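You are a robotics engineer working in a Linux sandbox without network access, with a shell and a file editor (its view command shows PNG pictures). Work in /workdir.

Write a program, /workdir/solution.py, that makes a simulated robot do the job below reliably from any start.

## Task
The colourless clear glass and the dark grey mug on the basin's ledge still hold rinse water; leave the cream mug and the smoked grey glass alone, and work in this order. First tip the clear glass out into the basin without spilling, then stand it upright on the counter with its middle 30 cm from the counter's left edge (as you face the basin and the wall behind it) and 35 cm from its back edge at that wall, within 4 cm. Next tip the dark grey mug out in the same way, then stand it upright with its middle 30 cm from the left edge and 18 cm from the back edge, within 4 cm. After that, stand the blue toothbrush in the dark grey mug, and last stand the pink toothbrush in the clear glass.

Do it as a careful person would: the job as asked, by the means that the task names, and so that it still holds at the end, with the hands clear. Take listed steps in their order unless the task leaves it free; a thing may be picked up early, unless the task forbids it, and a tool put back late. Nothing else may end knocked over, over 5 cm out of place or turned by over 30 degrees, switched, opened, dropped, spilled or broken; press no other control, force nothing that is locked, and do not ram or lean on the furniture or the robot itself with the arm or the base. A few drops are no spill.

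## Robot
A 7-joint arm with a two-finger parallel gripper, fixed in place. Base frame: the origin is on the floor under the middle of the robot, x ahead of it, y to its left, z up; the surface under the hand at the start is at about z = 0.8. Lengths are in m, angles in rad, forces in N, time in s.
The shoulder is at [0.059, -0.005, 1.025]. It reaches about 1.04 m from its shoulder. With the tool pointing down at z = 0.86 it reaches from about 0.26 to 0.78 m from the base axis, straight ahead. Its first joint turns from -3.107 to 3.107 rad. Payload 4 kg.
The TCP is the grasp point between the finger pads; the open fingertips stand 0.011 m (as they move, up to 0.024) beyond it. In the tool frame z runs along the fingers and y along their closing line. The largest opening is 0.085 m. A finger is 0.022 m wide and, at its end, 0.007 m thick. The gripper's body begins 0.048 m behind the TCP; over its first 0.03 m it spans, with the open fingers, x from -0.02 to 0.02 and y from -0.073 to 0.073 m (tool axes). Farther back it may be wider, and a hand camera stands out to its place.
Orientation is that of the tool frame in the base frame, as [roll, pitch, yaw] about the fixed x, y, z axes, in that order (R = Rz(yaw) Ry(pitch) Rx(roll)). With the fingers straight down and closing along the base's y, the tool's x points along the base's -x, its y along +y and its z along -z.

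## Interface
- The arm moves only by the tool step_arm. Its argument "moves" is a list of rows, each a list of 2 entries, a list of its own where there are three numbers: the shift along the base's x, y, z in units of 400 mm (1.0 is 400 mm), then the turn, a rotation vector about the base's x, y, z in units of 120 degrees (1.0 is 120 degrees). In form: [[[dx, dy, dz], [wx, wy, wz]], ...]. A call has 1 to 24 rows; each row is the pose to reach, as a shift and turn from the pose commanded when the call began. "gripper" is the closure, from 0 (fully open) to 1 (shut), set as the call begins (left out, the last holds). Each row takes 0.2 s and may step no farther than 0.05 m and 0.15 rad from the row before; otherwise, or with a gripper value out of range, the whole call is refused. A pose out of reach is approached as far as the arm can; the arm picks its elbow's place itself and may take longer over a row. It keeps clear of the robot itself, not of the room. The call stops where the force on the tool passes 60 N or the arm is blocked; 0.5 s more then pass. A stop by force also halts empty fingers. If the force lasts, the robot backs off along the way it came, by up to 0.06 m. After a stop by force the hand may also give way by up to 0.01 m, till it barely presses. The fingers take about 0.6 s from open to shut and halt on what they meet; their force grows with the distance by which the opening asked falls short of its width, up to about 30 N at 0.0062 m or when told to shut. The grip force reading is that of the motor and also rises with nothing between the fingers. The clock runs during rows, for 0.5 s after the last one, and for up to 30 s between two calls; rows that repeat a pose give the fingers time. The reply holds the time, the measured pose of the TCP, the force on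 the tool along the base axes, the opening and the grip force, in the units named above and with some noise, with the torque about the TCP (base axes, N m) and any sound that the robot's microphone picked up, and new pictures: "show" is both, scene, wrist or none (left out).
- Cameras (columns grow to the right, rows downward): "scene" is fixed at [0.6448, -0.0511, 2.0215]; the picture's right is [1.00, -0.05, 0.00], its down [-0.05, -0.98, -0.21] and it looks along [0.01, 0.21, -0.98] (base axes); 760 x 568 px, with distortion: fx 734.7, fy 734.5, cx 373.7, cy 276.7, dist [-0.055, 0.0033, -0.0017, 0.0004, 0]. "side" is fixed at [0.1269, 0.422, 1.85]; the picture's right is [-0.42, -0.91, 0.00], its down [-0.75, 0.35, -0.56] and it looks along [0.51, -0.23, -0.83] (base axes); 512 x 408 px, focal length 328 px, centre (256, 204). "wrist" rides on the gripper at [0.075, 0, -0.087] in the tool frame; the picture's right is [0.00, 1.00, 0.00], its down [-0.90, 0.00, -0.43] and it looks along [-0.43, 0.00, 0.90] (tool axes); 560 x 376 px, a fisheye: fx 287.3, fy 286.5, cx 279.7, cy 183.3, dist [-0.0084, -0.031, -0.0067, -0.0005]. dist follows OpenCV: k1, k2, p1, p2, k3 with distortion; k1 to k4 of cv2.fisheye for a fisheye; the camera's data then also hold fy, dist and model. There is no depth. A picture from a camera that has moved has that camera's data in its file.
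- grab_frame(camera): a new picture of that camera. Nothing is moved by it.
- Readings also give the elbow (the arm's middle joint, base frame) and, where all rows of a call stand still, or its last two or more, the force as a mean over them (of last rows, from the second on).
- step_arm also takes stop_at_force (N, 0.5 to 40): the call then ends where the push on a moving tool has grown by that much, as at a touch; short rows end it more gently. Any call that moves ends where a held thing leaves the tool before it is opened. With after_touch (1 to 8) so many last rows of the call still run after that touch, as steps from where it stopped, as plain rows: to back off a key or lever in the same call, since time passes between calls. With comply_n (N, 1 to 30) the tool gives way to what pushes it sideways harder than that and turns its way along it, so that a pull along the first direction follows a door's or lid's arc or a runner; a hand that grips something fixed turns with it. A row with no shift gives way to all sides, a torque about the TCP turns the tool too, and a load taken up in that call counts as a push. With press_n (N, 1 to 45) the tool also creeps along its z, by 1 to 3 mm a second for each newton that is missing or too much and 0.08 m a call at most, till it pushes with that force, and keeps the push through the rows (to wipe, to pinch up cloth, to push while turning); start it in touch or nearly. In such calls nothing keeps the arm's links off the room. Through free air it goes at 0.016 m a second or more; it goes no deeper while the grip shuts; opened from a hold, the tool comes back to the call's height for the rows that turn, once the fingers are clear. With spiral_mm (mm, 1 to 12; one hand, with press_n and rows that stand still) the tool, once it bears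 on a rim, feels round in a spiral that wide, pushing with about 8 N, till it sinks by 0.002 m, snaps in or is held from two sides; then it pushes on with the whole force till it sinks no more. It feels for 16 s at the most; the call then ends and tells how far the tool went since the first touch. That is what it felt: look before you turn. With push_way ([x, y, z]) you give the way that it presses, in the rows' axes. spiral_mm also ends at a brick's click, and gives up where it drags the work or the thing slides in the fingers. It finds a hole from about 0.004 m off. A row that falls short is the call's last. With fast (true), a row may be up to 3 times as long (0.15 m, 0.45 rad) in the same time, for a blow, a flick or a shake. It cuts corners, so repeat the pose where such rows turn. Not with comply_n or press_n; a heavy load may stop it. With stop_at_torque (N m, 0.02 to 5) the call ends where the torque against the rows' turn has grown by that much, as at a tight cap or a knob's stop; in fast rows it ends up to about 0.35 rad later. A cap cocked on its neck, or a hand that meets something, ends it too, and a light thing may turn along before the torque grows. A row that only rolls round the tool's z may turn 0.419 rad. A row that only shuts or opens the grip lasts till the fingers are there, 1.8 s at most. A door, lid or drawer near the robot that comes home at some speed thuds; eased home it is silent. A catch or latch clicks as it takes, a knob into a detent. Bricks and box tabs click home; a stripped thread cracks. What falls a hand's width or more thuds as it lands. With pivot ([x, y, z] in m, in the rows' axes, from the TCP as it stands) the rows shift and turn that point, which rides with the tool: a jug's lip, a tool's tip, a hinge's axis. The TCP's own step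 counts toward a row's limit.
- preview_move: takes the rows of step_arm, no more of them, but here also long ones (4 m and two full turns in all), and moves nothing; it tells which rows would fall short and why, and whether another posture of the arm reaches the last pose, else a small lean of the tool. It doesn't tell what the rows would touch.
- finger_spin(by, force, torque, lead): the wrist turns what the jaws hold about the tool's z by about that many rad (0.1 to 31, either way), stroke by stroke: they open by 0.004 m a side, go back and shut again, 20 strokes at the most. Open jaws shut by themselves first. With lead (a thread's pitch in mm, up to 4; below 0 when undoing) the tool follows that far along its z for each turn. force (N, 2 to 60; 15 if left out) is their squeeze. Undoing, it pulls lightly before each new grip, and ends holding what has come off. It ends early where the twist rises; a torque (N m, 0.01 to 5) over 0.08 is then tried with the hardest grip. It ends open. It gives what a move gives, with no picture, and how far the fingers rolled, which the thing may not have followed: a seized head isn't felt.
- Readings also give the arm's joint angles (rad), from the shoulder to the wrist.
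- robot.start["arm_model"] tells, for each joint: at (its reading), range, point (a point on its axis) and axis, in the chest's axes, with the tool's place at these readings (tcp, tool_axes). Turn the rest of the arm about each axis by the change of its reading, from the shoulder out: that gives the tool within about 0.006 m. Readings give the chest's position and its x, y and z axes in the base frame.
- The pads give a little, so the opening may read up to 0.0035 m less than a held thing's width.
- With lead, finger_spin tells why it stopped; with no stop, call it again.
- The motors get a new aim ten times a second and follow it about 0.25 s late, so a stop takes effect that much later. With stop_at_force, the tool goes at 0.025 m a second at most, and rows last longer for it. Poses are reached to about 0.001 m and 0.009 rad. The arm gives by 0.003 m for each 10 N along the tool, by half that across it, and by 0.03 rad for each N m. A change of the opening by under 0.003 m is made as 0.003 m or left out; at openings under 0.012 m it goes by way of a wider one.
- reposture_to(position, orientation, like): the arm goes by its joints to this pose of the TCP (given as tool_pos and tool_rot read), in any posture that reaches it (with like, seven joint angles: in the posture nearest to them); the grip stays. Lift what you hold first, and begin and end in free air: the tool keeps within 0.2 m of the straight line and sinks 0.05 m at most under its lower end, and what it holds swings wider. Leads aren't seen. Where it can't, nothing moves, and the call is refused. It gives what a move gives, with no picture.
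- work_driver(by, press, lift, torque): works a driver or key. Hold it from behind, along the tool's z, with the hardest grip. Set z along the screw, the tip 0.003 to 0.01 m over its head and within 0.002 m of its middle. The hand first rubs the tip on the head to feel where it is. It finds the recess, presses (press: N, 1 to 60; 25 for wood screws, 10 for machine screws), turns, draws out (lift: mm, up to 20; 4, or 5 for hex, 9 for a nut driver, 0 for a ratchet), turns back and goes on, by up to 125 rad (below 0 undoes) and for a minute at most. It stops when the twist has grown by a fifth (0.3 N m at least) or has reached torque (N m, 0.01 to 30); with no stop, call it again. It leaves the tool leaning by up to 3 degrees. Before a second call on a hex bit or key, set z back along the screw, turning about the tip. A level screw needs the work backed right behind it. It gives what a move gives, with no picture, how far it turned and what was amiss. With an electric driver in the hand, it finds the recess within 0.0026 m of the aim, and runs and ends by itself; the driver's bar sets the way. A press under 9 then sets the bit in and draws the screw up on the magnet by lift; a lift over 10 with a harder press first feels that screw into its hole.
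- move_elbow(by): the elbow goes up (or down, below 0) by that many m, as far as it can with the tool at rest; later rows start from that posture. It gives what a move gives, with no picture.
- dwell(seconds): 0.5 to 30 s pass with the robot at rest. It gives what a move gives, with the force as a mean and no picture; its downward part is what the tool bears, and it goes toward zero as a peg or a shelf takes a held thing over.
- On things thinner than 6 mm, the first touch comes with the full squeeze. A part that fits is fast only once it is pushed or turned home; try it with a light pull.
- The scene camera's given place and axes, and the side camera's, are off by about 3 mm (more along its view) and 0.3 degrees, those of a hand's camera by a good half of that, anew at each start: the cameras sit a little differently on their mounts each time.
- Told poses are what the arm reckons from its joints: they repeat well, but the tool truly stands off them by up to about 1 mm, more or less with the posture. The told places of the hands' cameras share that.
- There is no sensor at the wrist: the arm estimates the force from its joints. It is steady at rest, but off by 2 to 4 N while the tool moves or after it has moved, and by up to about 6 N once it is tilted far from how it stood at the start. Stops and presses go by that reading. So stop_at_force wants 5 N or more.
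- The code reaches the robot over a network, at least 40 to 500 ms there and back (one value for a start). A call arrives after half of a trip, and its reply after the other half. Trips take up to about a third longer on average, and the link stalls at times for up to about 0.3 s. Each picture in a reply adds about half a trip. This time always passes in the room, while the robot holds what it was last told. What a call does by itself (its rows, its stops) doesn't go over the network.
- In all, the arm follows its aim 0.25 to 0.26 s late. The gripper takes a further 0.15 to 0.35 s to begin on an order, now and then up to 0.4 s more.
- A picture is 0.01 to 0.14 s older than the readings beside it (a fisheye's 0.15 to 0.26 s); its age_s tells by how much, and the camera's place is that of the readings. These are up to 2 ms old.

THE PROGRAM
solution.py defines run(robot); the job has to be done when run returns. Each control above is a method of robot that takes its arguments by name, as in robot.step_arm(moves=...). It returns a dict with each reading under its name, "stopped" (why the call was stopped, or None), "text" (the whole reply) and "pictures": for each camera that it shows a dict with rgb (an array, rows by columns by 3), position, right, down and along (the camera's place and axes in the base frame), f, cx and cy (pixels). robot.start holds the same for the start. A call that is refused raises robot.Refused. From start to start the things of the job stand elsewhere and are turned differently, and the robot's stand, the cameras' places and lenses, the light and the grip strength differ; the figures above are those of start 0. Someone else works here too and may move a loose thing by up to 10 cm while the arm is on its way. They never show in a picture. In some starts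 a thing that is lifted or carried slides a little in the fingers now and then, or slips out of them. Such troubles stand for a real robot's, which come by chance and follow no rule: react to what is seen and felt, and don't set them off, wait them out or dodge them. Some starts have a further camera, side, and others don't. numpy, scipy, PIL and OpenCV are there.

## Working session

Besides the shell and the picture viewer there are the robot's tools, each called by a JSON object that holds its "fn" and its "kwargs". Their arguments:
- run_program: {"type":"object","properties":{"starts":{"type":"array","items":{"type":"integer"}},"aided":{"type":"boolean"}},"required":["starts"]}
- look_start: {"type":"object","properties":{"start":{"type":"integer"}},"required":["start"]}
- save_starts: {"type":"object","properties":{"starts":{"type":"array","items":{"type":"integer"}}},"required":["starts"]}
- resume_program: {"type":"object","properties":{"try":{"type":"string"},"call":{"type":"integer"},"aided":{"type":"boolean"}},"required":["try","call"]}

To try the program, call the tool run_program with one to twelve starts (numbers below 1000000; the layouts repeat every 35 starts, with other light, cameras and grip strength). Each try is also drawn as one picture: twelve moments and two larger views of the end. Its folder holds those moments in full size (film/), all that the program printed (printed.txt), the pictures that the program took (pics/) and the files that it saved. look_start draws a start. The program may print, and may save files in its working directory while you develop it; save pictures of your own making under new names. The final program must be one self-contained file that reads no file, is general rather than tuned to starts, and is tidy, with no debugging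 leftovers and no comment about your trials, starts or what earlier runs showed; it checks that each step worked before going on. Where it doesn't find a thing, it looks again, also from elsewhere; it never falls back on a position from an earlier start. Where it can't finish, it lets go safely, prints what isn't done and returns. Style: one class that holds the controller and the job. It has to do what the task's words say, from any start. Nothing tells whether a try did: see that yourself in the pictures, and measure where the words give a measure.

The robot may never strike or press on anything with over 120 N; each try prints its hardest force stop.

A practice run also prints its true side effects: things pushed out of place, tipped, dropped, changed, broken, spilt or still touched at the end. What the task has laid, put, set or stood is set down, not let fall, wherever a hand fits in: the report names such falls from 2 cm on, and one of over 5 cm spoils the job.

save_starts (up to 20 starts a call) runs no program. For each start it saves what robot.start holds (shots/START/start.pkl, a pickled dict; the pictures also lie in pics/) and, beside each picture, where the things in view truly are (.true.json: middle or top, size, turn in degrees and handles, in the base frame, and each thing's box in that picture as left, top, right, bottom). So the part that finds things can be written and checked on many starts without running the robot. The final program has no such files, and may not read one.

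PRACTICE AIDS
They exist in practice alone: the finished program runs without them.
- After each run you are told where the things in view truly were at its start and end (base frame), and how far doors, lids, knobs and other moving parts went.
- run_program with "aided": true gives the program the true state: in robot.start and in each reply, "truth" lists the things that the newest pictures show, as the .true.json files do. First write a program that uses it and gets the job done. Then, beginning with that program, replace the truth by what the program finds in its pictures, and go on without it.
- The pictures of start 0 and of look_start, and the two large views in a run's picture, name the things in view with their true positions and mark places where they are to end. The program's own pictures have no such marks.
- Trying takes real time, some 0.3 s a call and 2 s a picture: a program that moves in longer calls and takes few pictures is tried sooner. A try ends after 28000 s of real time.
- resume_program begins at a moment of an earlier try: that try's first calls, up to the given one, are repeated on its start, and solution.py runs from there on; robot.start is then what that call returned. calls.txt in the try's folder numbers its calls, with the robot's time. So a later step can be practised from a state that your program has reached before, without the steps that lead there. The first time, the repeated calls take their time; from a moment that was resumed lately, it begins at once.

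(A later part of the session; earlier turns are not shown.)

```bash
cd /workdir && sed -n 420,860p job.py
```

```text
    def camera_axes(self, view):
        return np.array([view[name] for name in ("right", "down", "along")]) @ self.axes

    def project(self, view, points):
        """The pixels at which a camera shows these points."""
        x, y, z = np.moveaxis((points - self.eye(view)) @ self.camera_axes(view).T, -1, 0)
        k = view.get("dist", np.zeros(5))
        radius = np.hypot(x, y) + 1e-9
        if view.get("model") == "fisheye":
            angle = np.minimum(np.arctan2(radius, z), 1.4)
            scale = angle * np.polyval([*k[::-1], 1], angle ** 2) / radius
            u, v = x * scale, y * scale
        else:
            u, v = np.array([x, y]) / np.maximum(z, radius / 1.5)
            square = u * u + v * v
            scale = np.polyval([k[4], k[1], k[0], 1], square) + 2 * (k[2] * v + k[3] * u)
            u, v = u * scale + k[3] * square, v * scale + k[2] * square
        return np.stack([view["cx"] + view["f"] * u,
                         view["cy"] + view.get("fy", view["f"]) * v], axis=-1)

    def rays(self, view, pixels):
        """The directions in which a camera sees these pixels."""
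        matrix = np.array([[view["f"], 0, view["cx"]],
                           [0, view.get("fy", view["f"]), view["cy"]], [0, 0, 1]])
        lens = cv2.fisheye if view.get("model") == "fisheye" else cv2
        flat = lens.undistortPoints(np.float64(pixels)[:, None], matrix,
                                    np.float64(view.get("dist", np.zeros(5))))[:, 0]
        return unit(np.c_[flat, np.ones(len(flat))] @ self.camera_axes(view))

    def curve_slopes(self, view, curves):
        """A view's mean colour slope across and along each short curve (..., points, 3)."""
        pixels = self.project(view, curves).astype(np.float32)
        middles = (pixels[..., 1:, :] + pixels[..., :-1, :]) / 2
        along = unit(np.diff(pixels, axis=-2) + 1e-9)
        by_column, by_row = (sample(image, middles) for image in view["slopes"])
        return ((by_column * along[..., 1:] - by_row * along[..., :1]).mean(axis=-2),
                (by_column * along[..., :1] + by_row * along[..., 1:]).mean(axis=-2))

    def edge_scores(self, view, curves):
        """How plainly each short curve shows as an edge: about 1 if it does."""
        across, along = np.linalg.norm(self.curve_slopes(view, curves), axis=-1)
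        return np.nan_to_num(np.maximum(across - 2 * along, 0), nan=0.1)

    def calibrate_wrist(self, view):
        """Find where the wrist camera truly sits from the edges of the open finger pads."""
        position, rotation = self.pose()
        gap, tip = self.opening() / 2, self.fingertip(self.opening())
        edges = np.vstack([pieces((-0.011, 1, tip - 0.002), (-0.011, 1, tip - 0.034), 2),
                           pieces((-0.009, 1, tip), (0.009, 1, tip), 2)])
        edges = np.vstack([edges * (1, side * gap, 1) for side in (-1, 1)])
        offset, score = climb(
            lambda trials: self.edge_scores(
                view, position + (edges - trials[:, None, None]) @ rotation.T).mean(axis=1),
            np.zeros(3), (0.001,) * 3, (7, 7, 7))
        if score > 1.5:
            self.camera_offset = self.camera_offset + offset

    # ------------------------------------------------------------------ finding the vanity

    @staticmethod
    def vanity_edges():
        """Short curves along the counter's edges and the crest of the basin's rim."""
        front, crest = BASIN_FRONT + BASIN_CORNER, BASIN_CORNER - 0.004
        left, right = BASIN_LEFT - BASIN_CORNER, BASIN_RIGHT + BASIN_CORNER
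        return np.vstack([
            pieces((0, COUNTER_LEFT, COUNTER), (COUNTER_FRONT, COUNTER_LEFT, COUNTER), 10),
            pieces((COUNTER_FRONT, 0, COUNTER), (COUNTER_FRONT, right, COUNTER), 8),
            pieces((0.005, 0, COUNTER), (0.005, BASIN_LEFT, COUNTER), 6),
            pieces((0, left + crest, LEDGE), (front, left + crest, LEDGE), 6),
            pieces((0, right - crest, LEDGE), (front, right - crest, LEDGE), 6),
            pieces((front - crest, left, LEDGE), (front - crest, right, LEDGE), 6),
            (front, left, 0) + around(pieces(np.pi / 2, np.pi, 1), crest, LEDGE),
            (front, right, 0) + around(pieces(-np.pi, -np.pi / 2, 1), crest, LEDGE)])

    def guess_vanity(self, view):
        """Try every place and heading of the vanity against the edges that a fixed camera shows."""
        self.origin, self.axes = np.zeros(3), np.eye(3)
        cell, size = 0.012, 256
        x, y = (np.indices((3 * size, 3 * size)) - 1) * cell / 3 - size * cell / 2
        curves = self.vanity_edges()
        points, steps = curves[:, 1:].reshape(-1, 3), np.diff(curves, axis=1).reshape(-1, 3)
        spectra = {}
        for height in (COUNTER, LEDGE):
            plan = sample(view["logs"], self.project(view, np.dstack([x, y, height + 0 * x])))
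            by_y, by_x = edge_slopes(plan)
            lines = np.nan_to_num((by_y - 1j * by_x) ** 2).sum(axis=2)
            spectra[height] = np.fft.fft2(lines.reshape(size, 3, size, 3).mean(axis=(1, 3)))
        best = -np.inf
        for heading in np.arange(0, 360, 1.5):
            axes, total = turn(UP, heading), 0
            cells = np.int32(np.round(points @ axes[:2].T / cell)) % size
            lines = (unit(steps) @ (axes[0] + 1j * axes[1])) ** 2
            for height, spectrum in spectra.items():
                template = np.zeros((size, size), complex)
                np.add.at(template, tuple(cells.T), lines * np.isclose(points[:, 2], height))
                total = total + spectrum * np.fft.fft2(template).conj()
            scores = np.fft.ifft2(total).real
            if scores.max() > best:
                best, place = scores.max(), np.unravel_index(scores.argmax(), scores.shape)
                self.origin, self.axes = np.r_[(np.array(place) - size / 2) * cell, 0], axes

    def fit_vanity(self, view):
        """Shift and turn the vanity's frame onto the edges in a view; True if they show well."""
        pivot = np.array([BASIN_FRONT, BASIN_LEFT, 0])
        curves = self.vanity_edges() - pivot

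        def score(trials):
            moved = [curves @ turn(UP, heading).T + pivot + (x, y, 0) for x, y, heading in trials]
            return self.edge_scores(view, np.array(moved)).mean(axis=1)

        (x, y, heading), best = climb(score, np.zeros(3), (0.004, 0.004, 0.5), (6, 6, 4))
        self.origin = self.origin + self.axes @ (pivot + (x, y, 0) - turn(UP, heading) @ pivot)
        self.axes = self.axes @ turn(UP, heading)
        return best > 0.7

    def glimpse_vanity(self):
        """Find the vanity roughly from a fixed camera, with the arm turned aside if it is in the way."""
        cameras = [camera for camera in ("scene", "side") if camera in self.robot.start["pictures"]]
        for swerve in (0, 30, -60):
            position, rotation = self.pose()
            base, spin = self.local(np.zeros(3)), turn(UP, swerve)
            self.glide((base + spin @ (position - base), spin @ rotation))
            for camera in cameras:
                view = self.look(camera)
                self.guess_vanity(view)
                if self.fit_vanity(view):
                    return
        raise RuntimeError("the vanity is not to be seen")

    def locate_vanity(self):
        """Find the vanity exactly from the wrist camera, and note the counter's colour in it."""
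        self.glimpse_vanity()
        for dip, aside in ((47, 0), (52, -20), (52, 20)):
            for first in self.look_at(SURVEY_SPOT, dip, 0.48, aside, offsets=(0,), mask_hand=False):
                self.calibrate_wrist(first)
                view = self.look()
                if self.fit_vanity(view):
                    green = view["logs"][..., 1]
                    self.counter_colour = np.median(view["logs"][green > np.nanpercentile(green, 60)], axis=0)
                    return
        raise RuntimeError("the wrist camera does not show the vanity")

    # ------------------------------------------------------------------ finding cups

    def cup_edges(self, name, view, feet):
        """Short curves along the mouth, sides and foot that a cup at each of these places shows."""
        heights, radii, mouth = (CUPS[name][key] for key in ("heights", "radii", "mouth"))
        x, y, above = (self.eye(view) - feet).T[..., None, None]
        facing = np.arctan2(y, x)
        z = pieces(0.004, heights[-1] - 0.008, 3)
        radius, lower, upper = (np.interp(z + step, heights, radii) for step in (0, -0.004, 0.004))
        cone = radius + (upper - lower) / 0.008 * (above - z)
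        grazing = np.arccos(np.clip(cone / np.hypot(x, y), -1, 0.95))
        return feet[:, None, None] + np.hstack([
            around(facing + pieces(0, 2 * np.pi, 8), mouth, heights[-1]),
            around(facing + grazing, radius, z), around(facing - grazing, radius, z),
            around(facing + pieces(-1, 1, 3) * grazing[:, :1, :1], radii[0], 0)])

    def outline_score(self, views, curves_in):
        """The mean score of the curves (..., curves, points, 3) of an outline, by their size in each view."""
        total = 0
        for view in views:
            curves = curves_in(view)
            sizes = np.linalg.norm(np.diff(unit(curves[..., ::4, :] - self.eye(view)), axis=-2), axis=-1)
            total += np.average(np.minimum(self.edge_scores(view, curves), 1.2), axis=-1, weights=sizes.sum(axis=-1))
        return total / len(views)

    def cup_scores(self, name, views, feet, water=False):
        """How plainly the views show a cup at each place, with a water line at any one height."""
        scores = self.outline_score(views, lambda view: self.cup_edges(name, view, feet))
        if not water:
            return scores
        z = np.arange(0.016, 0.05, 0.0015)[:, None, None]
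        lines = around(pieces(0, 2 * np.pi, 8), np.interp(z, CUPS[name]["heights"], CUPS[name]["radii"]), z)
        return (2 * scores + self.outline_score(views, lambda _: feet[:, None, None, None] + lines).max(axis=1)) / 3

    def disc_colours(self, views, middle, radii):
        """The log colours that the views show on some level circles round a point."""
        points = middle + around(np.linspace(0, 2 * np.pi, 40), np.array(radii)[:, None], 0)
        logs = np.vstack([sample(view["logs"], self.project(view, points)) for view in views])
        return logs[np.isfinite(logs[..., 0])]

    def is_dark_mug(self, views, foot):
        """Tell the dark mug from a light one by its black mouth."""
        mouth = self.disc_colours(views, foot + CUPS[MUG]["heights"][-1] * UP, (0.012, 0.024, 0.033))
        return len(mouth) > 20 and np.percentile(mouth[:, 1], 20) < self.counter_colour[1] - 1.5

    def is_clear_glass(self, views, foot, score):
        """Tell the clear glass by its light and its bluish water, and by no mug fitting there as well."""
        inside = self.disc_colours(views, foot + 0.015 * UP, (0.008, 0.018, 0.025))
        floor = self.disc_colours(views, foot, (0.045, 0.055))
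        if min(len(inside), len(floor)) < 20:
            return False
        red, green, blue = np.median(inside, axis=0) - np.percentile(floor, 75, axis=0)
        return (green > -0.4 and (foot[2] < LEDGE or blue - red > 0.05)
                and all(rival < score for _, rival in self.cup_fits(MUG, views, foot, 0.03)))

    def cup_fits(self, name, views, near, within):
        """The best few fits of a cup that stands near a place, as (foot, score)."""
        x, y = np.mgrid[-within:within:0.003, -within:within:0.003].reshape(2, -1) + near[:2, None]
        on_ledge = (x > LEDGE_FRONT) & (BASIN_RIGHT < y) & (y < BASIN_LEFT)
        feet = np.c_[x, y, np.where(on_ledge, LEDGE, COUNTER)]
        room = self.room_distance(feet + 0.07 * UP, without=name, brushes=False)
        feet = feet[(room > CUPS[name]["radii"][-1] - 0.012) & (x > COUNTER_FRONT) & (y < 0)]
        scores = np.concatenate([[]] + [self.cup_scores(name, views, feet[first:first + 2000])
                                        for first in range(0, len(feet), 2000)])
        fits = []
        while len(fits) < 4 and scores.max(initial=0) > 0.15:
            foot = feet[scores.argmax()]
            scores[np.linalg.norm(feet - foot, axis=1) < 0.012] = 0
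            water = name == GLASS and foot[2] == LEDGE
            fits.append(climb(lambda trials: self.cup_scores(name, views, trials, water),
                              foot, (0.0015, 0.0015, 0), (2, 2, 0)))
        return fits

    def see_cup(self, name, views, near, within=0.12):
        """Where the views show a cup near a place, or None; a fit counts more where it is expected."""
        expected = self.cups.get(name, np.inf)
        fits = [(foot, score + 0.13 * (np.linalg.norm(foot - expected) < 0.006))
                for foot, score in (self.cup_fits(name, views, near, within) if views else ())]
        for foot, score in sorted(fits, key=lambda fit: -fit[1]):
            if score > CUPS[name]["plain"] and (
                    self.is_dark_mug(views, foot) if name == MUG else self.is_clear_glass(views, foot, score)):
                self.cups[name] = foot
                return foot
        return None

    def cup_has_moved(self, name):
        """Whether the wrist camera shows a cup plainly, and clearly off where it was measured."""
        return any(score > CUPS[name]["plain"] + 0.15 and np.linalg.norm(foot - self.cups[name]) > 0.03
                   for foot, score in self.cup_fits(name, [self.look()], self.cups[name], 0.11))

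    def see_held_cup(self):
        """Measure how the held cup sits; it may have slid, or swung round the fingers' closing line."""
        view, (position, rotation) = self.look(), self.pose()
        cup = CUPS[self.held]

        def load(lean, height, depth):
            axes = turn((0, 1, 0), lean)
            return axes @ (-height, 0, depth), axes[:, 0]

        def score(trials):
            scores = np.zeros(len(trials))
            for lean in np.unique(trials[:, 0]):
                rows = trials[:, 0] == lean
                upright = rotation @ turn((0, 1, 0), lean) @ attitude(0, 0).T
                seen = dict(view, position=self.origin + self.axes @ ((self.eye(view) - position) @ upright),
                            **dict(zip(("right", "down", "along"), self.camera_axes(view) @ upright @ self.axes.T)))
                feet = np.c_[trials[rows, 2], 0 * trials[rows, 0], -trials[rows, 1]]
                scores[rows] = self.cup_scores(self.held, [seen], feet)
            return scores

        best, plain = climb(score, (cup["pitch"] - 15, cup["grip"] + 0.005, 0.003), (2.5, 0.002, 0.002), (18, 13, 7))
        self.fit = best, plain

    def see_handle(self, views):
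        """Note where the mug's handle points, if it shows plainly."""
        headings = np.arange(-180, 180, 6)
        lines = np.array([self.handle_line(self.cups[MUG], heading, pieces(-1.45, 1.45, 5))
                          for heading in headings])
        scores = []
        for view, side in itertools.product(views, (-1, 1)):
            across = unit(np.cross(np.gradient(lines, axis=2), lines - self.eye(view)))
            scores.append(self.edge_scores(view, lines + side * HANDLE_RADIUS * across))
        scores = np.minimum(scores, 1.2).mean(axis=(0, 2))
        if scores.max() > 0.5:
            self.handle = headings[scores.argmax()]

    def find_cup(self, name):
        """Look for a cup where it should be, then along the ledge and over the counter."""
        places = [self.cups[name]] if name in self.cups else []
        for place, (dip, aside) in itertools.product(places + CUP_PLACES, ((50, 0), (50, -25), (70, 20))):
            views = self.look_at(place + 0.03 * UP, dip, 0.29, aside, offsets=(-0.04, 0.04))
            if self.see_cup(name, views, place, 0.15) is not None:
                if name == MUG:
                    self.see_handle(views)
                return
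        raise RuntimeError(f"the {name} is not to be seen")

    # ------------------------------------------------------------------ finding brushes

    def sleeve_rays(self, name, view):
        """The directions in which a view shows the ends of a brush's coloured sleeve, or None."""
        red, green, blue = np.moveaxis(view["logs"] - self.counter_colour, -1, 0)
        tint = np.array(TINTS[name]) * (1.5, 1)
        off = np.hypot(1.5 * (red - green) - tint[0], blue - green - tint[1]) / np.linalg.norm(tint)
        off[~(green > DARKEST[name])] = np.inf
        count, labels = cv2.connectedComponents(np.uint8(off < 0.5))
        true_pixels = np.bincount(labels[off < 0.3], minlength=count)
        if true_pixels.max() < 12:
            return None
        pixels = np.argwhere(labels == true_pixels.argmax())[:, ::-1]
        middle = pixels.mean(axis=0)
        axis = np.linalg.svd(pixels - middle, full_matrices=False)[2][0]
        return self.rays(view, middle + np.outer(np.percentile((pixels - middle) @ axis, (1, 99)), axis))

    def sleeve_ends(self, name, views):
        """Both ends of a brush's sleeve from two views, the lower end first, or None."""
        rays = [self.sleeve_rays(name, view) for view in views]
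        if len(rays) < 2 or rays[0] is None or rays[1] is None:
            return None
        eyes = [self.eye(view) for view in views]
        if np.diff(rays[0], axis=0)[0] @ np.diff(rays[1], axis=0)[0] < 0:
            rays[1] = rays[1][::-1]
        flat = [eye + ray * (COUNTER + 0.007 - eye[2]) / ray[:, 2:] for eye, ray in zip(eyes, rays)]
        if np.linalg.norm(flat[0] - flat[1], axis=1).max() < 0.004:
            return np.mean(flat, axis=0) * (1, 1, 0) + (COUNTER + BRUSH_RADIUS) * UP
        normals = unit(np.array([np.cross(*pair) for pair in rays]))
        ends = []
        for pair in zip(*rays):  # where the sleeve lies is surer than where it ends
            rows = np.vstack([normals, 0.1 * np.cross(pair, normals)])
            ends.append(np.linalg.lstsq(rows, (rows * (2 * eyes)).sum(axis=1), rcond=None)[0])
        return np.array(sorted(ends, key=lambda end: end[2]))

    def brush_score(self, views, middle, direction):
        """How plainly the views show the neck and head of a brush that lies like this; 0 if it is cut off."""
        whole = middle + np.linspace(SLEEVE[0] - 0.01, NECK[1], 30)[:, None] * direction
        along = pieces(0.008, 0.09, 4)[..., None]
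        line = middle + along * direction
        half = np.interp(along, (0, 0.02, 0.06, 0.072), (0.006, 0.004, 0.004, 0.0065))
        shifts = np.linspace(-0.003, 0.003, 7)[:, None, None, None]
        scores = []
        for view in views:
            if np.isnan(sample(view["logs"], self.project(view, whole))).any():
                return 0
            across = unit(np.cross(direction, line - self.eye(view)))
            sides = np.array([self.curve_slopes(view, line + (shifts + side * half) * across)[0] for side in (-1, 1)])
            left, right = sides / np.maximum(np.linalg.norm(sides, axis=-1, keepdims=True) / 1.2, 1)
            scores.append(np.nan_to_num(np.linalg.norm(left - right, axis=-1) / 2).max(axis=0).mean())
        return np.mean(scores)

    def see_brush(self, name, views):
        """Whether two views show a brush plainly; if so, note how it lies."""
        ends = self.sleeve_ends(name, views)
        if ends is None:
            return False
        ways = unit(ends - ends[::-1])
        fits = list(zip(ends + 0.0015 * ways, ways))
        scores = [self.brush_score(views, *fit) for fit in fits]
        shortest = 0.03 if ways[1, 2] > 0.5 else 0.055
        if max(scores) < 0.8 or not shortest < np.linalg.norm(ends[1] - ends[0]) < 0.085:
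            return False
        self.brushes[name] = fits[np.argmax(scores)]
        return True

    def sleeve_at(self, name, view, height):
        """The ends of a brush's sleeve from one view, taken to be at this height, or None."""
        rays, eye = self.sleeve_rays(name, view), self.eye(view)
        if rays is None or rays[:, 2].max() > -0.3:
            return None
        return eye + rays * (height - eye[2]) / rays[:, 2:]

    def find_brush(self, name):
        """Look for a brush where it should be, then all over; look closer where its colour shows."""
        places = [self.brushes[name][0]] if name in self.brushes else []
        for place in places + BRUSH_PLACES:
            blanks = 0
            for dip, aside in ((65, 0), (55, -40), (55, 40), (80, 0), (45, 0)):
                views = self.look_at(place, dip, 0.32, aside)
                if self.see_brush(name, views) and np.linalg.norm(self.brushes[name][0] - place) < 0.15:
                    return
                glimpses = [self.sleeve_at(name, view, place[2]) for view in views]
                glimpses = [ends.mean(axis=0) for ends in glimpses if ends is not None]
                blanks += bool(views) and not glimpses
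                place = glimpses[0] if glimpses else place
                if blanks == 2:
                    break
        raise RuntimeError(f"the {name} is not to be seen")

    def brush_has_moved(self, name):
        """Whether the wrist camera shows a brush's sleeve clearly off where it was measured."""
        middle, direction = self.brushes[name]
        view = self.look(mask_hand=False)
        rays = self.sleeve_rays(name, view)
        if rays is None:
            return False
        sleeve = middle + np.linspace(SLEEVE[0] - 0.015, SLEEVE[1] + 0.015, 50)[:, None] * direction
        misses = np.linalg.norm(np.cross(rays[:, None], sleeve - self.eye(view)), axis=-1)
        return misses.min(axis=1).max() > 0.008

    # ------------------------------------------------------------------ cups

    @staticmethod
    def cup_way(name, foot, heading, aside=0.0):
        """The poses by which the open hand comes to a cup, from far off to the grip."""
        cup, ahead = CUPS[name], level(heading)
        grip = foot + cup["grip"] * UP - 0.003 * ahead + aside * level(heading + 90)
        steps = FLAT_WAY if foot[2] > COUNTER + 0.05 else STEEP_WAY
        return [(grip - back * ahead + up * UP, attitude(heading, cup["pitch"])) for back, up in steps]

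    def best_side(self, name, foot, asides=(0.0,), failed=()):
        """The room that the hand has at a cup from its best side, that heading, and a side step."""
        natural = self.bearing(foot)
        if name == MUG and foot[2] > COUNTER + 0.05:  # a handle is hard to see against the tap
            natural = np.copysign(45, BASIN_MIDDLE - foot[1])

        def merit(heading, aside):
            way = self.cup_way(name, foot, heading, aside)[2:]
            room = min(self.clearance(way, OPEN, without=name, loaded=False), self.spare_reach(way[-1]) + 0.008, 0.012)
            return (room - 5e-5 * abs(heading - natural) - 0.3 * abs(aside)
                    - 0.004 * sum(abs(heading - other) < 7 for other in failed))
        return max((merit(heading, aside), heading, aside)
                   for heading in range(-45, 46, 3) for aside in asides)

    def choose_spots(self):
        """Stand the cups a little off their goals only if the hand needs that to pass the glass."""
        known = self.cups

        def spots(offset):
            return {GLASS: CUPS[GLASS]["goal"] + offset, MUG: CUPS[MUG]["goal"] - offset * (0, 1, 0)}

        def merit(offset):
            self.cups = {GLASS: spots(offset)[GLASS]}
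            return self.best_side(MUG, spots(offset)[MUG])[0] - 0.2 * np.linalg.norm(offset)

        self.spots = spots(max((length * level(heading) for length in (0, 0.007, 0.014, 0.02)
                                for heading in range(90, 271, 30)), key=merit))
        self.cups = known

    def take_cup(self, name, failed):
        """Grip a cup from the side, looking at it again on the way in; notes a heading that fails."""
        cup, foot = CUPS[name], self.cups[name]
        width = 2 * np.interp(cup["grip"], cup["heights"], cup["radii"])
        slack = (OPEN - width) / 2 - 0.003
        _, heading, aside = self.best_side(name, foot, (0.0, -0.4 * slack, 0.4 * slack), failed)
        way = self.cup_way(name, foot, heading, aside)
        failed.append(heading)
        self.grip(OPEN)
        if name not in self.emptied:  # from over the basin, in a posture that leaves the wrist room to pour
            self.swing((np.r_[POUR_SPOT, LEDGE + 0.08], attitude(self.pour_heading(), 15)), for_cup=True)
        if not self.swing(way[0], for_cup=True):
            return False
        for index in (1, 2):
            self.glide(way[index])
            seen = self.see_cup(name, [self.look()], foot)
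            if seen is None or np.linalg.norm(seen - foot) > 0.015:
                break
            foot, way = seen, self.cup_way(name, seen, heading, aside)
        else:
            if self.glide(*way[2:], stride=0.005, stop_at_force=9):
                self.grip(0)
```

```bash
cd /workdir && sed -n 860,1180p job.py
```

```text
                self.grip(0)
                if abs(self.opening() - width) < 0.007:
                    position, rotation = self.pose()
                    self.held = name
                    self.load = (foot - position) @ rotation * (1, 0, 1), UP @ rotation
                    if name == MUG:
                        self.handle = 0 if self.handle is None else self.handle - heading
                    failed.pop()
                    return True
                self.grip(OPEN)
        self.glide(*[pose for pose in way[:0:-1] if pose[0][2] > self.pose()[0][2]], way[0], stride=0.012)
        return False

    def carry(self, *poses, **options):
        """Move with a cup in the hand, and make sure that it is still there."""
        reached = self.glide(*poses, **options)
        if self.opening() < 0.045:
            name, self.held = self.held, None
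            raise RuntimeError(f"the {name} slipped out of the fingers")
        if not reached:
            raise RuntimeError(f"the arm was stopped while it carried the {self.held}")

    def lift_cup(self):
        """Lift the held cup above the basin's rim; from the ledge, away from the tap and the wall."""
        position, rotation = self.pose()
        if position[2] < LEDGE:
            self.carry((position + (LEDGE - COUNTER + 0.04) * UP, rotation), stride=0.015)
        else:
            away = np.array([0, np.sign(position[1] - BASIN_MIDDLE), 0])
            self.carry((position + (-0.008, 0, 0.01) + 0.005 * away, rotation),
                       (position + (-0.03, 0, 0.018) + 0.022 * away, rotation), stride=0.004)

    def pour_heading(self):
        return np.clip(self.bearing(np.r_[POUR_SPOT, 0]), -10, 10)

    def tip_out(self):
        """Roll the held cup over, its mouth low over the basin, let it drain and roll it back."""
        foot, axis = self.load
        cup = CUPS[self.held]
        mouth = foot + cup["heights"][-1] * axis
        way = []
        for share in np.linspace(0, 1, 23):
            rotation = attitude(self.pour_heading(), cup["pitch"] + share * (18 - cup["pitch"]), 135 * share)
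            way.append((np.r_[POUR_SPOT, LEDGE + 0.115 - 0.057 * share] - rotation @ mouth, rotation))
        self.carry(way[0], stride=0.02)
        self.carry(*way[1:], stride=0.04)
        self.command("dwell", seconds=2)
        self.emptied.add(self.held)
        self.carry(*way[-2::-1], stride=0.04)

    def rolling_way(self, spot, heading, rotation):
        """How far the held cup leans, and the TCP's way that rolls it from its foot's edge onto a spot."""
        foot, axis = (rotation @ vector for vector in self.load)
        ahead, left = level(heading), level(heading + 90)
        lean = np.degrees(np.arctan2(axis @ ahead, axis[2]))
        edge = np.sign(lean) * CUPS[self.held]["radii"][0] * ahead
        hinge = 0.012 * rotation[:, 0]
        arm = turn(left, -lean) @ (hinge - foot) - edge
        return lean, np.array([spot + edge + turn(left, angle) @ arm - hinge for angle in np.linspace(lean, 0, 5)])

    def stand_cup(self):
        """Stand the held cup on its spot, righting it there if it hangs askew, and draw the hand away."""
        name, spot = self.held, self.spots[self.held]
        heading = self.best_side(name, spot)[1]
        way = self.cup_way(name, spot, heading)
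        position, rotation = way[-1]
        self.see_held_cup()
        above = position + (LEDGE - COUNTER + 0.055) * UP, rotation
        self.swing(above, for_cup=True)
        self.carry(above)
        for _ in range(4):
            lean, rolling = self.rolling_way(spot, heading, rotation)
            self.carry((rolling[0] + 0.025 * UP, rotation), stride=0.02)
            self.touch_down((rolling[0], rotation), beyond=0.02)
            if abs(lean) > ASKEW:
                self.shift(*(rolling[1:] - rolling[0]), stride=0.003, press_n=10, push_way=[0, 0, -1])
            self.see_held_cup()
            if abs(self.rolling_way(spot, heading, rotation)[0]) < ASKEW:
                break
        self.grip(OPEN)
        self.held, self.cups[name] = None, spot
        if name == MUG:
            self.handle += heading
        self.shift(*[pose[0] - position for pose in way[-2:0:-1]], stride=0.012)

    def cup_in_place(self, name):
        return name in self.cups and np.linalg.norm(self.cups[name] - CUPS[name]["goal"]) < 0.031

    def settle_cup(self, name):
        """Tip a cup out if it holds water and stand it on its spot, until it is seen to stand there."""
        failed = []
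        for _ in range(7):
            self.find_cup(name)
            if name in self.emptied and self.cup_in_place(name):
                return
            if self.take_cup(name, failed):
                self.lift_cup()
                if name not in self.emptied:
                    self.tip_out()
                self.stand_cup()
        raise RuntimeError(f"the {name} does not stand on its spot")

    # ------------------------------------------------------------------ brushes

    def brush_grips(self, name):
        """Ways to pinch a brush that leave the hand room, the best first, as (pose, by the neck)."""
        middle, direction = self.brushes[name]
        down = unit(direction * direction[2] - UP)
        shut = self.hand_balls(0.01)
        grips = []
        for along, lean, roll, side in itertools.product(
                (0.032, 0.02, 0.044, 0.055, -0.01, -0.03, -0.05, -0.065, 0.075),
                (0, 12, -12, 24, -24, 36, -36, 48, -48), (0, 10, -10), (1, -1)):
            across = np.cross(down, direction)
            rotation = (turn(direction, roll) @ turn(across, -lean)
                        @ np.c_[side * direction, side * across, down])
            position = middle + along * direction - (self.fingertip(0.01) - 0.009) * rotation[:, 2]
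            lowest = (position[2] + shut[:, :3] @ rotation[2] - shut[:, 3]).min()
            position = position + max(COUNTER + 0.0003 - lowest, 0) / rotation[2, 2] * rotation[:, 2]
            way = [(position - back * rotation[:, 2], rotation) for back in (0, 0.02, 0.05, 0.09)]
            room = self.clearance(way, NARROW, without=name)
            by_neck = side == 1 and NECK[0] < along < NECK[1] and -13 < lean < 25 and roll == 0
            if room > 0.002 and self.spare_reach(way[0]) > 0:
                cost = (0.5 * max(0.015 - room, 0) / 0.005 + abs(lean) / 40 + abs(roll) / 12
                        + (abs(along - 0.032) / 0.04 if by_neck else 2.5 + (along > NECK[1])))
                grips.append((cost, way[0], by_neck))
        return [grip[1:] for grip in sorted(grips, key=lambda grip: grip[0])]

    def holds_brush(self):
        if self.held and not 0.004 < self.opening() < 0.022:
            self.brushes[self.held] = self.pose()[0] * (1, 1, 0) + COUNTER * UP, level(0)
            self.held = None
        return self.held is not None

    def take_brush(self, name, skip):
        """Pinch a brush, passing over the first ways; None if that failed, else whether by the neck."""
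        grips = (grip for grip in self.brush_grips(name) if self.postures(grip[0]))
        (position, rotation), by_neck = next(itertools.islice(grips, skip, None), ((None, None), None))
        if position is None:
            raise RuntimeError(f"there is no room for the hand at the {name}")
        inward = rotation[:, 2]
        self.grip(NARROW)
        if not (self.swing((position - 0.09 * inward + 0.06 * UP, rotation))
                and self.glide((position - 0.06 * inward, rotation), stride=0.02)
                and not self.brush_has_moved(name)):
            return None
        self.glide((position - 0.03 * inward, rotation), stride=0.015)
        self.glide((position, rotation), stride=0.004, stop_at_force=7)
        if np.linalg.norm(self.pose()[0] - position) > 0.005:
            return None
        self.grip(0)
        middle, direction = self.brushes[name]
        flat = np.array([1, 0, 1])
        self.held = name
        self.load = (middle - self.pose()[0]) @ rotation * flat, unit(direction @ rotation * flat)
        if not self.holds_brush():
            self.grip(NARROW)
            return None
        return by_neck

    def move_brush_clear(self):
        """Draw the held brush to where there is room round its neck, and lay it down."""
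        name, (position, rotation) = self.held, self.pose()
        middle, direction = self.brushes[name]
        spots = self.spots.values()

        def merit(offset):
            way = [(position + 0.012 * UP + share * offset, rotation) for share in np.linspace(0.1, 1, 8)]
            along = middle + offset + np.linspace(-BRUSH_END, BRUSH_END, 9)[:, None] * direction
            inside = min((along[:, 0] - COUNTER_FRONT).min(), -along[:, 1].max() - 0.06)
            room = min(self.room_distance(along[5:8] + 0.08 * UP, without=name).min(), inside,
                       min(np.linalg.norm(along - spot, axis=1).min() for spot in spots), 0.1)
            return (room + 10 * min(self.clearance(way, self.opening()) - 0.004, 0)
                    - 0.1 * np.linalg.norm(offset))

        offset = max((length * level(heading) for length in (0.05, 0.09, 0.13, 0.17)
                      for heading in range(0, 360, 15)), key=merit)
        self.shift(0.012 * UP, 0.012 * UP + offset, stride=0.012)
        self.lay_brush_down()

    def lay_brush_down(self):
        if self.holds_brush():
            position, rotation = self.pose()
            balls = self.hand_balls(self.opening())
            lowest = (position[2] + balls[:, :3] @ rotation[2] - balls[:, 3]).min()
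            self.touch_down((position + (COUNTER - lowest - 0.002) * UP, rotation), beyond=0.001)
            position, rotation = self.pose()
            self.brushes[self.held] = position + rotation @ self.load[0], rotation @ self.load[1]
            self.held = None
        self.grip(NARROW)

    def brush_pose(self, butt, heading, lean):
        """The tool's pose that puts the held brush's butt at a point, leaning along a heading."""
        middle, direction = self.load
        rotation = attitude(heading, lean - np.degrees(np.arctan2(direction[2], direction[0])))
        return butt - rotation @ (middle - BRUSH_END * direction), rotation

    def put_brush_in(self, home):
        """Carry the held brush round the basin to a cup and stand it in there, head up."""
        name, foot = self.held, self.cups[home]
        heading = self.bearing(foot)
        ahead, left = level(heading), level(heading + 90)
        inward, direction = self.pose()[1][:, 2], self.brushes[name][1]
        lift = (0.12 * direction,) if direction[2] > 0.5 else (-0.015 * inward, 0.025 * UP - 0.03 * inward)
        front = np.array([BASIN_FRONT - 0.14, foot[1], COUNTER + 0.08])
        before = self.brush_pose(foot - 0.195 * ahead + 0.07 * left + 0.115 * UP, heading, 39)
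        if not (self.shift(*lift, stride=0.012) and self.swing((front, attitude(heading, 90)))
                and self.swing(before) and self.holds_brush()):
            return
        if self.see_cup(home, [self.look()], foot) is None or not self.cup_in_place(home):
            return
        foot, rim, lean = self.cups[home], CUPS[home]["heights"][-1], 25
        above, entry, rest = (self.brush_pose(foot + offset, heading, lean) for offset in (
            (rim + 0.035) * UP, (rim + 0.012) * UP, (CUP_FLOOR + 0.004) * UP - 0.015 * ahead))
        if not self.glide(above) or self.cup_has_moved(home) or not self.glide(entry, stride=0.01):
            return
        self.glide(rest, stride=0.005, stop_at_force=6)
        position, rotation = self.pose()
        if position[2] < rest[0][2] + 0.015 and not self.cup_has_moved(home) and self.holds_brush():
            self.brushes[name] = position + rotation @ self.load[0], rotation @ self.load[1]
            self.grip(NARROW)
            self.held = None
            self.shift(-0.05 * rotation[:, 2], -0.09 * rotation[:, 2] + 0.06 * UP, stride=0.015)

    def put_brush_back(self):
        """Lay a brush that is still held down on the open counter."""
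        if self.holds_brush():
            self.shift(max(LEDGE + 0.12 - self.pose()[0][2], 0) * UP)
            spots = [np.array([BASIN_FRONT - back, y, COUNTER + 0.06])
                     for back in (0.11, 0.17) for y in (-0.2, -0.3, -0.4, -0.5)]
            poses = [(spot, self.brush_pose(spot, self.bearing(spot), 90)[1]) for spot in spots]
            poses.sort(key=lambda pose: -self.clearance([(pose[0] - 0.035 * UP, pose[1])], self.opening()))
            if not any(self.swing(pose) for pose in poses if self.is_handy(pose)):
                raise RuntimeError(f"there is no way to lay the {self.held} down")
            self.lay_brush_down()

    def brush_in_place(self, name):
        if name not in self.brushes or HOMES[name] not in self.cups:
            return False
        middle, direction = self.brushes[name]
        x, y, z = middle + np.mean(SLEEVE) * direction - self.cups[HOMES[name]]
        return np.hypot(x, y) < 0.035 and 0.03 < z < 0.1 and direction[2] > 0.5

    def settle_brush(self, name):
        """Put a brush into its cup, until it is seen to stand there."""
        home, misses = HOMES[name], 0
        for _ in range(10):
            self.find_brush(name)
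            if self.brush_in_place(name):
                return
            by_neck = self.take_brush(name, skip=2 * (misses // 2))
            if by_neck is None:
                misses += 1
            elif by_neck:
                self.put_brush_in(home)
            else:
                self.move_brush_clear()
            brought_back = self.holds_brush()
            self.let_go()
            if brought_back:
                self.settle_cup(home)
        raise RuntimeError(f"the {name} does not stand in the {home}")

    # ------------------------------------------------------------------ the job

    def find_things(self):
        self.locate_vanity()
        for name in HOMES:
            self.find_brush(name)
        self.find_cup(MUG)
        self.choose_spots()

    def check_all(self):
        """Look at everything once more, and put right what has been moved meanwhile."""
        for name, home in HOMES.items():
            self.settle_cup(home)
            self.settle_brush(name)

    def let_go(self):
        """Set down whatever is in the fingers, and lift the hand clear."""
        try:
            if self.held in CUPS:
                self.stand_cup()
            else:
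                self.put_brush_back()
        except (RuntimeError, self.robot.Refused):
            if self.held:
                self.touch_down(self.pose(), beyond=0.3)
                self.grip(OPEN)
                self.held = None
        self.rise()

    def attempt(self, step, *arguments):
        """Do a step, starting it anew after a trouble; False if it cannot be done."""
        for _ in range(3):
            try:
                step(*arguments)
                return True
            except (RuntimeError, self.robot.Refused) as trouble:
                print(f"Trouble: {trouble}")
                self.let_go()
        return False

    def work(self):
        steps = [("find the things", self.find_things)]
        steps += [(f"tip out the {name} and stand it on the counter", self.settle_cup, name) for name in CUPS]
        steps += [(f"stand the {name} in the {home}", self.settle_brush, name) for name, home in HOMES.items()]
        steps += [("check that everything is still in place", self.check_all)]
        while steps and self.attempt(*steps[0][1:]):
            steps.pop(0)
        print("Not done: " + "; ".join(step[0] for step in steps) if steps else "The job is done.")


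def run(robot):
    Job(robot).work()
```

```bash
cd /workdir && cat dev.py && cat mk.sh sm.sh mkres.py w38.py
```

```text
# ===================== practice harness =====================
np.set_printoptions(precision=4, suppress=True, linewidth=220)
LOG = open('log.txt', 'w')
def log(*a):
    LOG.write(' '.join(str(x) for x in a) + '\n'); LOG.flush()
import sys, traceback, time, pickle
META = open('meta.pkl', 'wb')
class Spy:
    def __init__(s, r): s.r = r; s.start = r.start; s.Refused = r.Refused; s.truth = r.start.get('truth', []); s.n = 0; s.job = None
    def __getattr__(s, name):
        def f(**k):
            s.n += 1
            who = [fr.name for fr in traceback.extract_stack()[:-1] if fr.name not in ('command', 'follow', 'hop', '<genexpr>', 'f', 'run', 'work', '<module>', '_run_code', '_run_module_as_main', 'settle_brush', 'attempt', 'look', '<listcomp>')][-3:]
            try: r = getattr(s.r, name)(**k)
            except s.Refused as e:
                log(s.n, who, name, 'REFUSED', str(e)[:150]); raise
            if name == 'grab_frame':
                s.truth = r.get('truth', []); log(s.n, '/'.join(who), 'pic', k['camera'])
                pickle.dump(dict(n=s.n, who=who, camera=k['camera'], pos=r['pictures'][k['camera']]['position'], truth=s.truth, state={a: s.job.state[a] for a in ('tool_pos', 'tool_rot', 'grip_width', 'joint angles')}, held=s.job.held, load=s.job.load, origin=s.job.origin, axes=s.job.axes, cups=dict(s.job.cups), brushes=dict(s.job.brushes)), META); META.flush()
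                return r
            if name == 'dwell' and k['seconds'] == 0.5: return r
            extra = [x[:90] for x in r['text'].split('\n') if not x.startswith(('time_s', 'tool_', 'wrist_f', 'ft_t', 'grip_w', 'grasp_f', 'joint', 'elbow', 'chest', 'mean'))]
            log(s.n, '/'.join(who), 't%.0f' % r['time_s'], np.round(s.job.local(r['tool_pos']), 3), 'F', np.round(r['wrist_force']).astype(int), 'w%.1f' % (1000 * r['grip_width']), 'q', np.round(r['joint angles'], 1), 'ez%.2f' % r['elbow'][2], extra or '')
            return r
        return f
class Aided(Job):
    def true_frame(self):
        b = [t for t in self.robot.start['truth'] if t['name'] == 'basin'][0]
        self.yaw = b['yaw'] + 90; V = turn(UP, self.yaw)
        return np.array([b['centre'][0], b['centre'][1], 0]) + V @ [0.219, 0.67, 0], V
    def true_cup(self, name):
        c = []
        for t in self.robot.truth:
            p = np.array(t.get('centre', [0, 0, 0]))
            if t['name'] == 'clear glass' == name: c.append(self.local([p[0], p[1], t['foot_top_z'][0]]))
            if t['name'] == 'mug' and name != 'clear glass' and t['size'][0] < 0.129:
                p = p - 0.019 * level(t['yaw']); p = self.local([p[0], p[1], t['foot_top_z'][0]])
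                if p[1] > -0.66: c.append(p); self.true_handle = (t['yaw'] - self.yaw + 180) % 360 - 180
        return c[0] if c else None
    def true_brush(self, name):
        B = [t for t in self.robot.truth if t['name'] == 'toothbrush']
        out = []
        for t in B:
            m = self.local(t['centre']); h = self.local(t['handles'][0]); d = unit(m - h); self.raw = (m, h)
            if t['tilt'] < 3: d = level(t['yaw'] - self.yaw); m = m * (1, 1, 0) + 0.8045 * UP
            out.append((m, d))
        if len(out) == 2: return out[name != 'blue toothbrush']
        if len(out) == 1:
            o = [n for n in HOMES if n != name][0]
            if o in self.brushes and np.linalg.norm(self.brushes[o][0] - out[0][0]) < 0.03: return None
            return out[0]
class Real(Aided):
    "the real program; logs what it sees beside the truth (if there is one)"
    def truly(self, f):
        if not self.robot.start.get('truth'): return None
        keep = self.origin, self.axes
        try: return f()
        finally: self.origin, self.axes = keep
    def locate_vanity(self):
        super().locate_vanity()
        if self.robot.start.get('truth'):
            O, V = self.true_frame(); c = np.array([-.3, -.45, 0])
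            log('   VANITY err', ((self.origin + self.axes @ c - O - V @ c) @ V * 1000)[:2].round(1), 'deg %.2f' % np.degrees(np.arctan2(*(V.T @ self.axes)[1::-1, 0])), 'cam', (self.camera_offset * 1000).round(1))
    def cup_fits(self, name, views, near, within):
        f = super().cup_fits(name, views, near, within); who = sys._getframe(1).f_code.co_name
        if who == 'is_clear_glass': self.rival = max([sc for _, sc in f], default=0)
        else: self.fits = sorted(f, key=lambda x: -x[1])[:3]
        if who == 'cup_has_moved': log('   MOVED?', ' '.join('%.2f@%.0f' % (sc, 1000 * np.linalg.norm(p - near)) for p, sc in self.fits))
        return f
    def see_cup(self, name, views, near, within=0.12):
        self.fits = []; self.rival = 0; r = super().see_cup(name, views, near, within)
        t = self.true_cup(name) if self.robot.truth else None
        e = lambda p: '?' if t is None else '%.0f' % (1000 * np.linalg.norm((p - t)[:2]))
        log('   CUP', name.split()[-1], sys._getframe(1).f_code.co_name, len(views), 'NONE' if r is None else '%s err %s' % (r.round(3), e(r)), '| fits', ' '.join('%.2f@%s' % (sc, e(p)) for p, sc in self.fits), 'rival %.2f' % self.rival if self.rival else '')
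        return r
    def see_handle(self, views):
        super().see_handle(views); log('   HANDLE', self.handle, getattr(self, 'true_handle', None))
    def brush_score(self, *a):
        sc = super().brush_score(*a); self.sc.append(round(float(sc), 2)); return sc
    def nearest_brush(self, p):
        B = [t for t in self.robot.truth if t['name'] == 'toothbrush']
        if not B: return None
        t = min(B, key=lambda t: np.linalg.norm(self.local(t['centre']) - p)); m, h = self.local(t['centre']), self.local(t['handles'][0])
        return m, unit(m - h), t['tilt']
    def see_brush(self, name, views):
        self.sc = []; r = super().see_brush(name, views); o = 'NONE'
        if r:
            m, d = self.brushes[name]; o = '%s %s' % (m.round(3), d.round(2)); t = self.nearest_brush(m)
            if t: o += ' err %s dir %s tilt %s' % ((1000 * (m - t[0])).round(), (d - t[1]).round(2), t[2])
        log('   BRUSH', name.split()[0], len(views), o, self.sc); return r
    def look(self, *a, **k):
        v = super().look(*a, **k)
        if self.held in HOMES and self.robot.truth:
            p, R = self.pose(); t = self.nearest_brush(p)
            if t: log('   HELD', (1000 * ((t[0] - p) @ R - self.load[0])).round(), (t[1] @ R - self.load[1]).round(2))
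        return v
    def true_load(self):
        p, R = self.pose()
        for t in self.robot.truth:
            c = self.local(t['centre']) if 'centre' in t else None
            if t['name'] == ('mug' if self.held == MUG else 'clear glass') and np.linalg.norm(c - p) < 0.08:
                return 'true centre %s tilt %s' % (((c - p) * 1000).round(), t['tilt'])
    def see_held_cup(self):
        super().see_held_cup(); p, R = self.pose()
        log('   LOAD', self.held.split()[-1], np.round(self.fit[0] * (1, 1000, 1000), 1), '%.2f' % self.fit[1], 'lean %.0f' % np.degrees(np.arccos((R @ self.load[1])[2])), self.true_load())
    def let_go(self):
        if sys.exc_info()[0]: log('   TROUBLE', traceback.format_exc()[-500:])
        super().let_go()
def run(robot):
    spy = Spy(robot); job = spy.job = MODE(spy)
    try: job.work()
    except Exception: log(traceback.format_exc()); print(traceback.format_exc()[-400:])
    log('cpu', time.process_time())
#!/bin/bash
# mk.sh [MODE] : job.py (+ dev harness) -> solution.py
cd /workdir; cp job.py solution.py
if [ -n "$1" ]; then cat dev.py >> solution.py; echo "MODE = $1" >> solution.py; fi
#!/bin/bash
# summary of logs
for d in "$@"; do echo "== $d"; grep -E "^   |REFUSED|stopped|cpu|Error" $d/log.txt | grep -v "touch_down" | cut -c1-170; done
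# mkres.py RUN BODYFILE : solution.py that resumes with the Job state of RUN (frame, calibration) and runs BODYFILE's exp(j)
import sys,pickle,subprocess
subprocess.run(['./mk.sh','Real'])
from ds import *
d=sys.argv[1]; n=int(d.split('start')[1])
j,M=next(runs(d)); st=start(n%35); m=M[6]
T=[t for t in things(n%35) if t['name']=='basin']
s=open('solution.py').read()+'''
def run(robot):
    A=np.array; robot.start['arm_model']=%r; robot.start['truth']=%r+[t for t in robot.start.get('truth',[]) if t['name']!='basin']
    spy=Spy(robot); j=spy.job=MODE(spy); j.origin,j.axes=A(%r),A(%r); j.camera_offset=A(%r); j.counter_colour=A(%r); j.true_frame()
    j.spots={k:v['goal'] for k,v in CUPS.items()}
    try: exp(j)
    except Exception: log(traceback.format_exc()); print(traceback.format_exc()[-400:])
'''%(st['arm_model'],T,m['origin'].tolist(),m['axes'].tolist(),j.camera_offset.tolist(),j.counter_colour.tolist())
open('solution.py','w').write(s+open(sys.argv[2]).read())
from ds import *
import time
j,M=next(runs('runs/014_start21'))
for m,f in zip(metas('runs/015_start21'),sorted(glob.glob('runs/015_start21/pics/*wrist.png'))[-3:]):
    m['file']=f; j.state=m['state']; j.held=m['held']; j.load=m['load']; v=j.view(cam.load(f)); j.look=lambda:v
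    t=time.time(); j.see_held_cup(); p,R=j.pose(); print(j.fit,j.load,R@j.load[1],time.time()-t)
```

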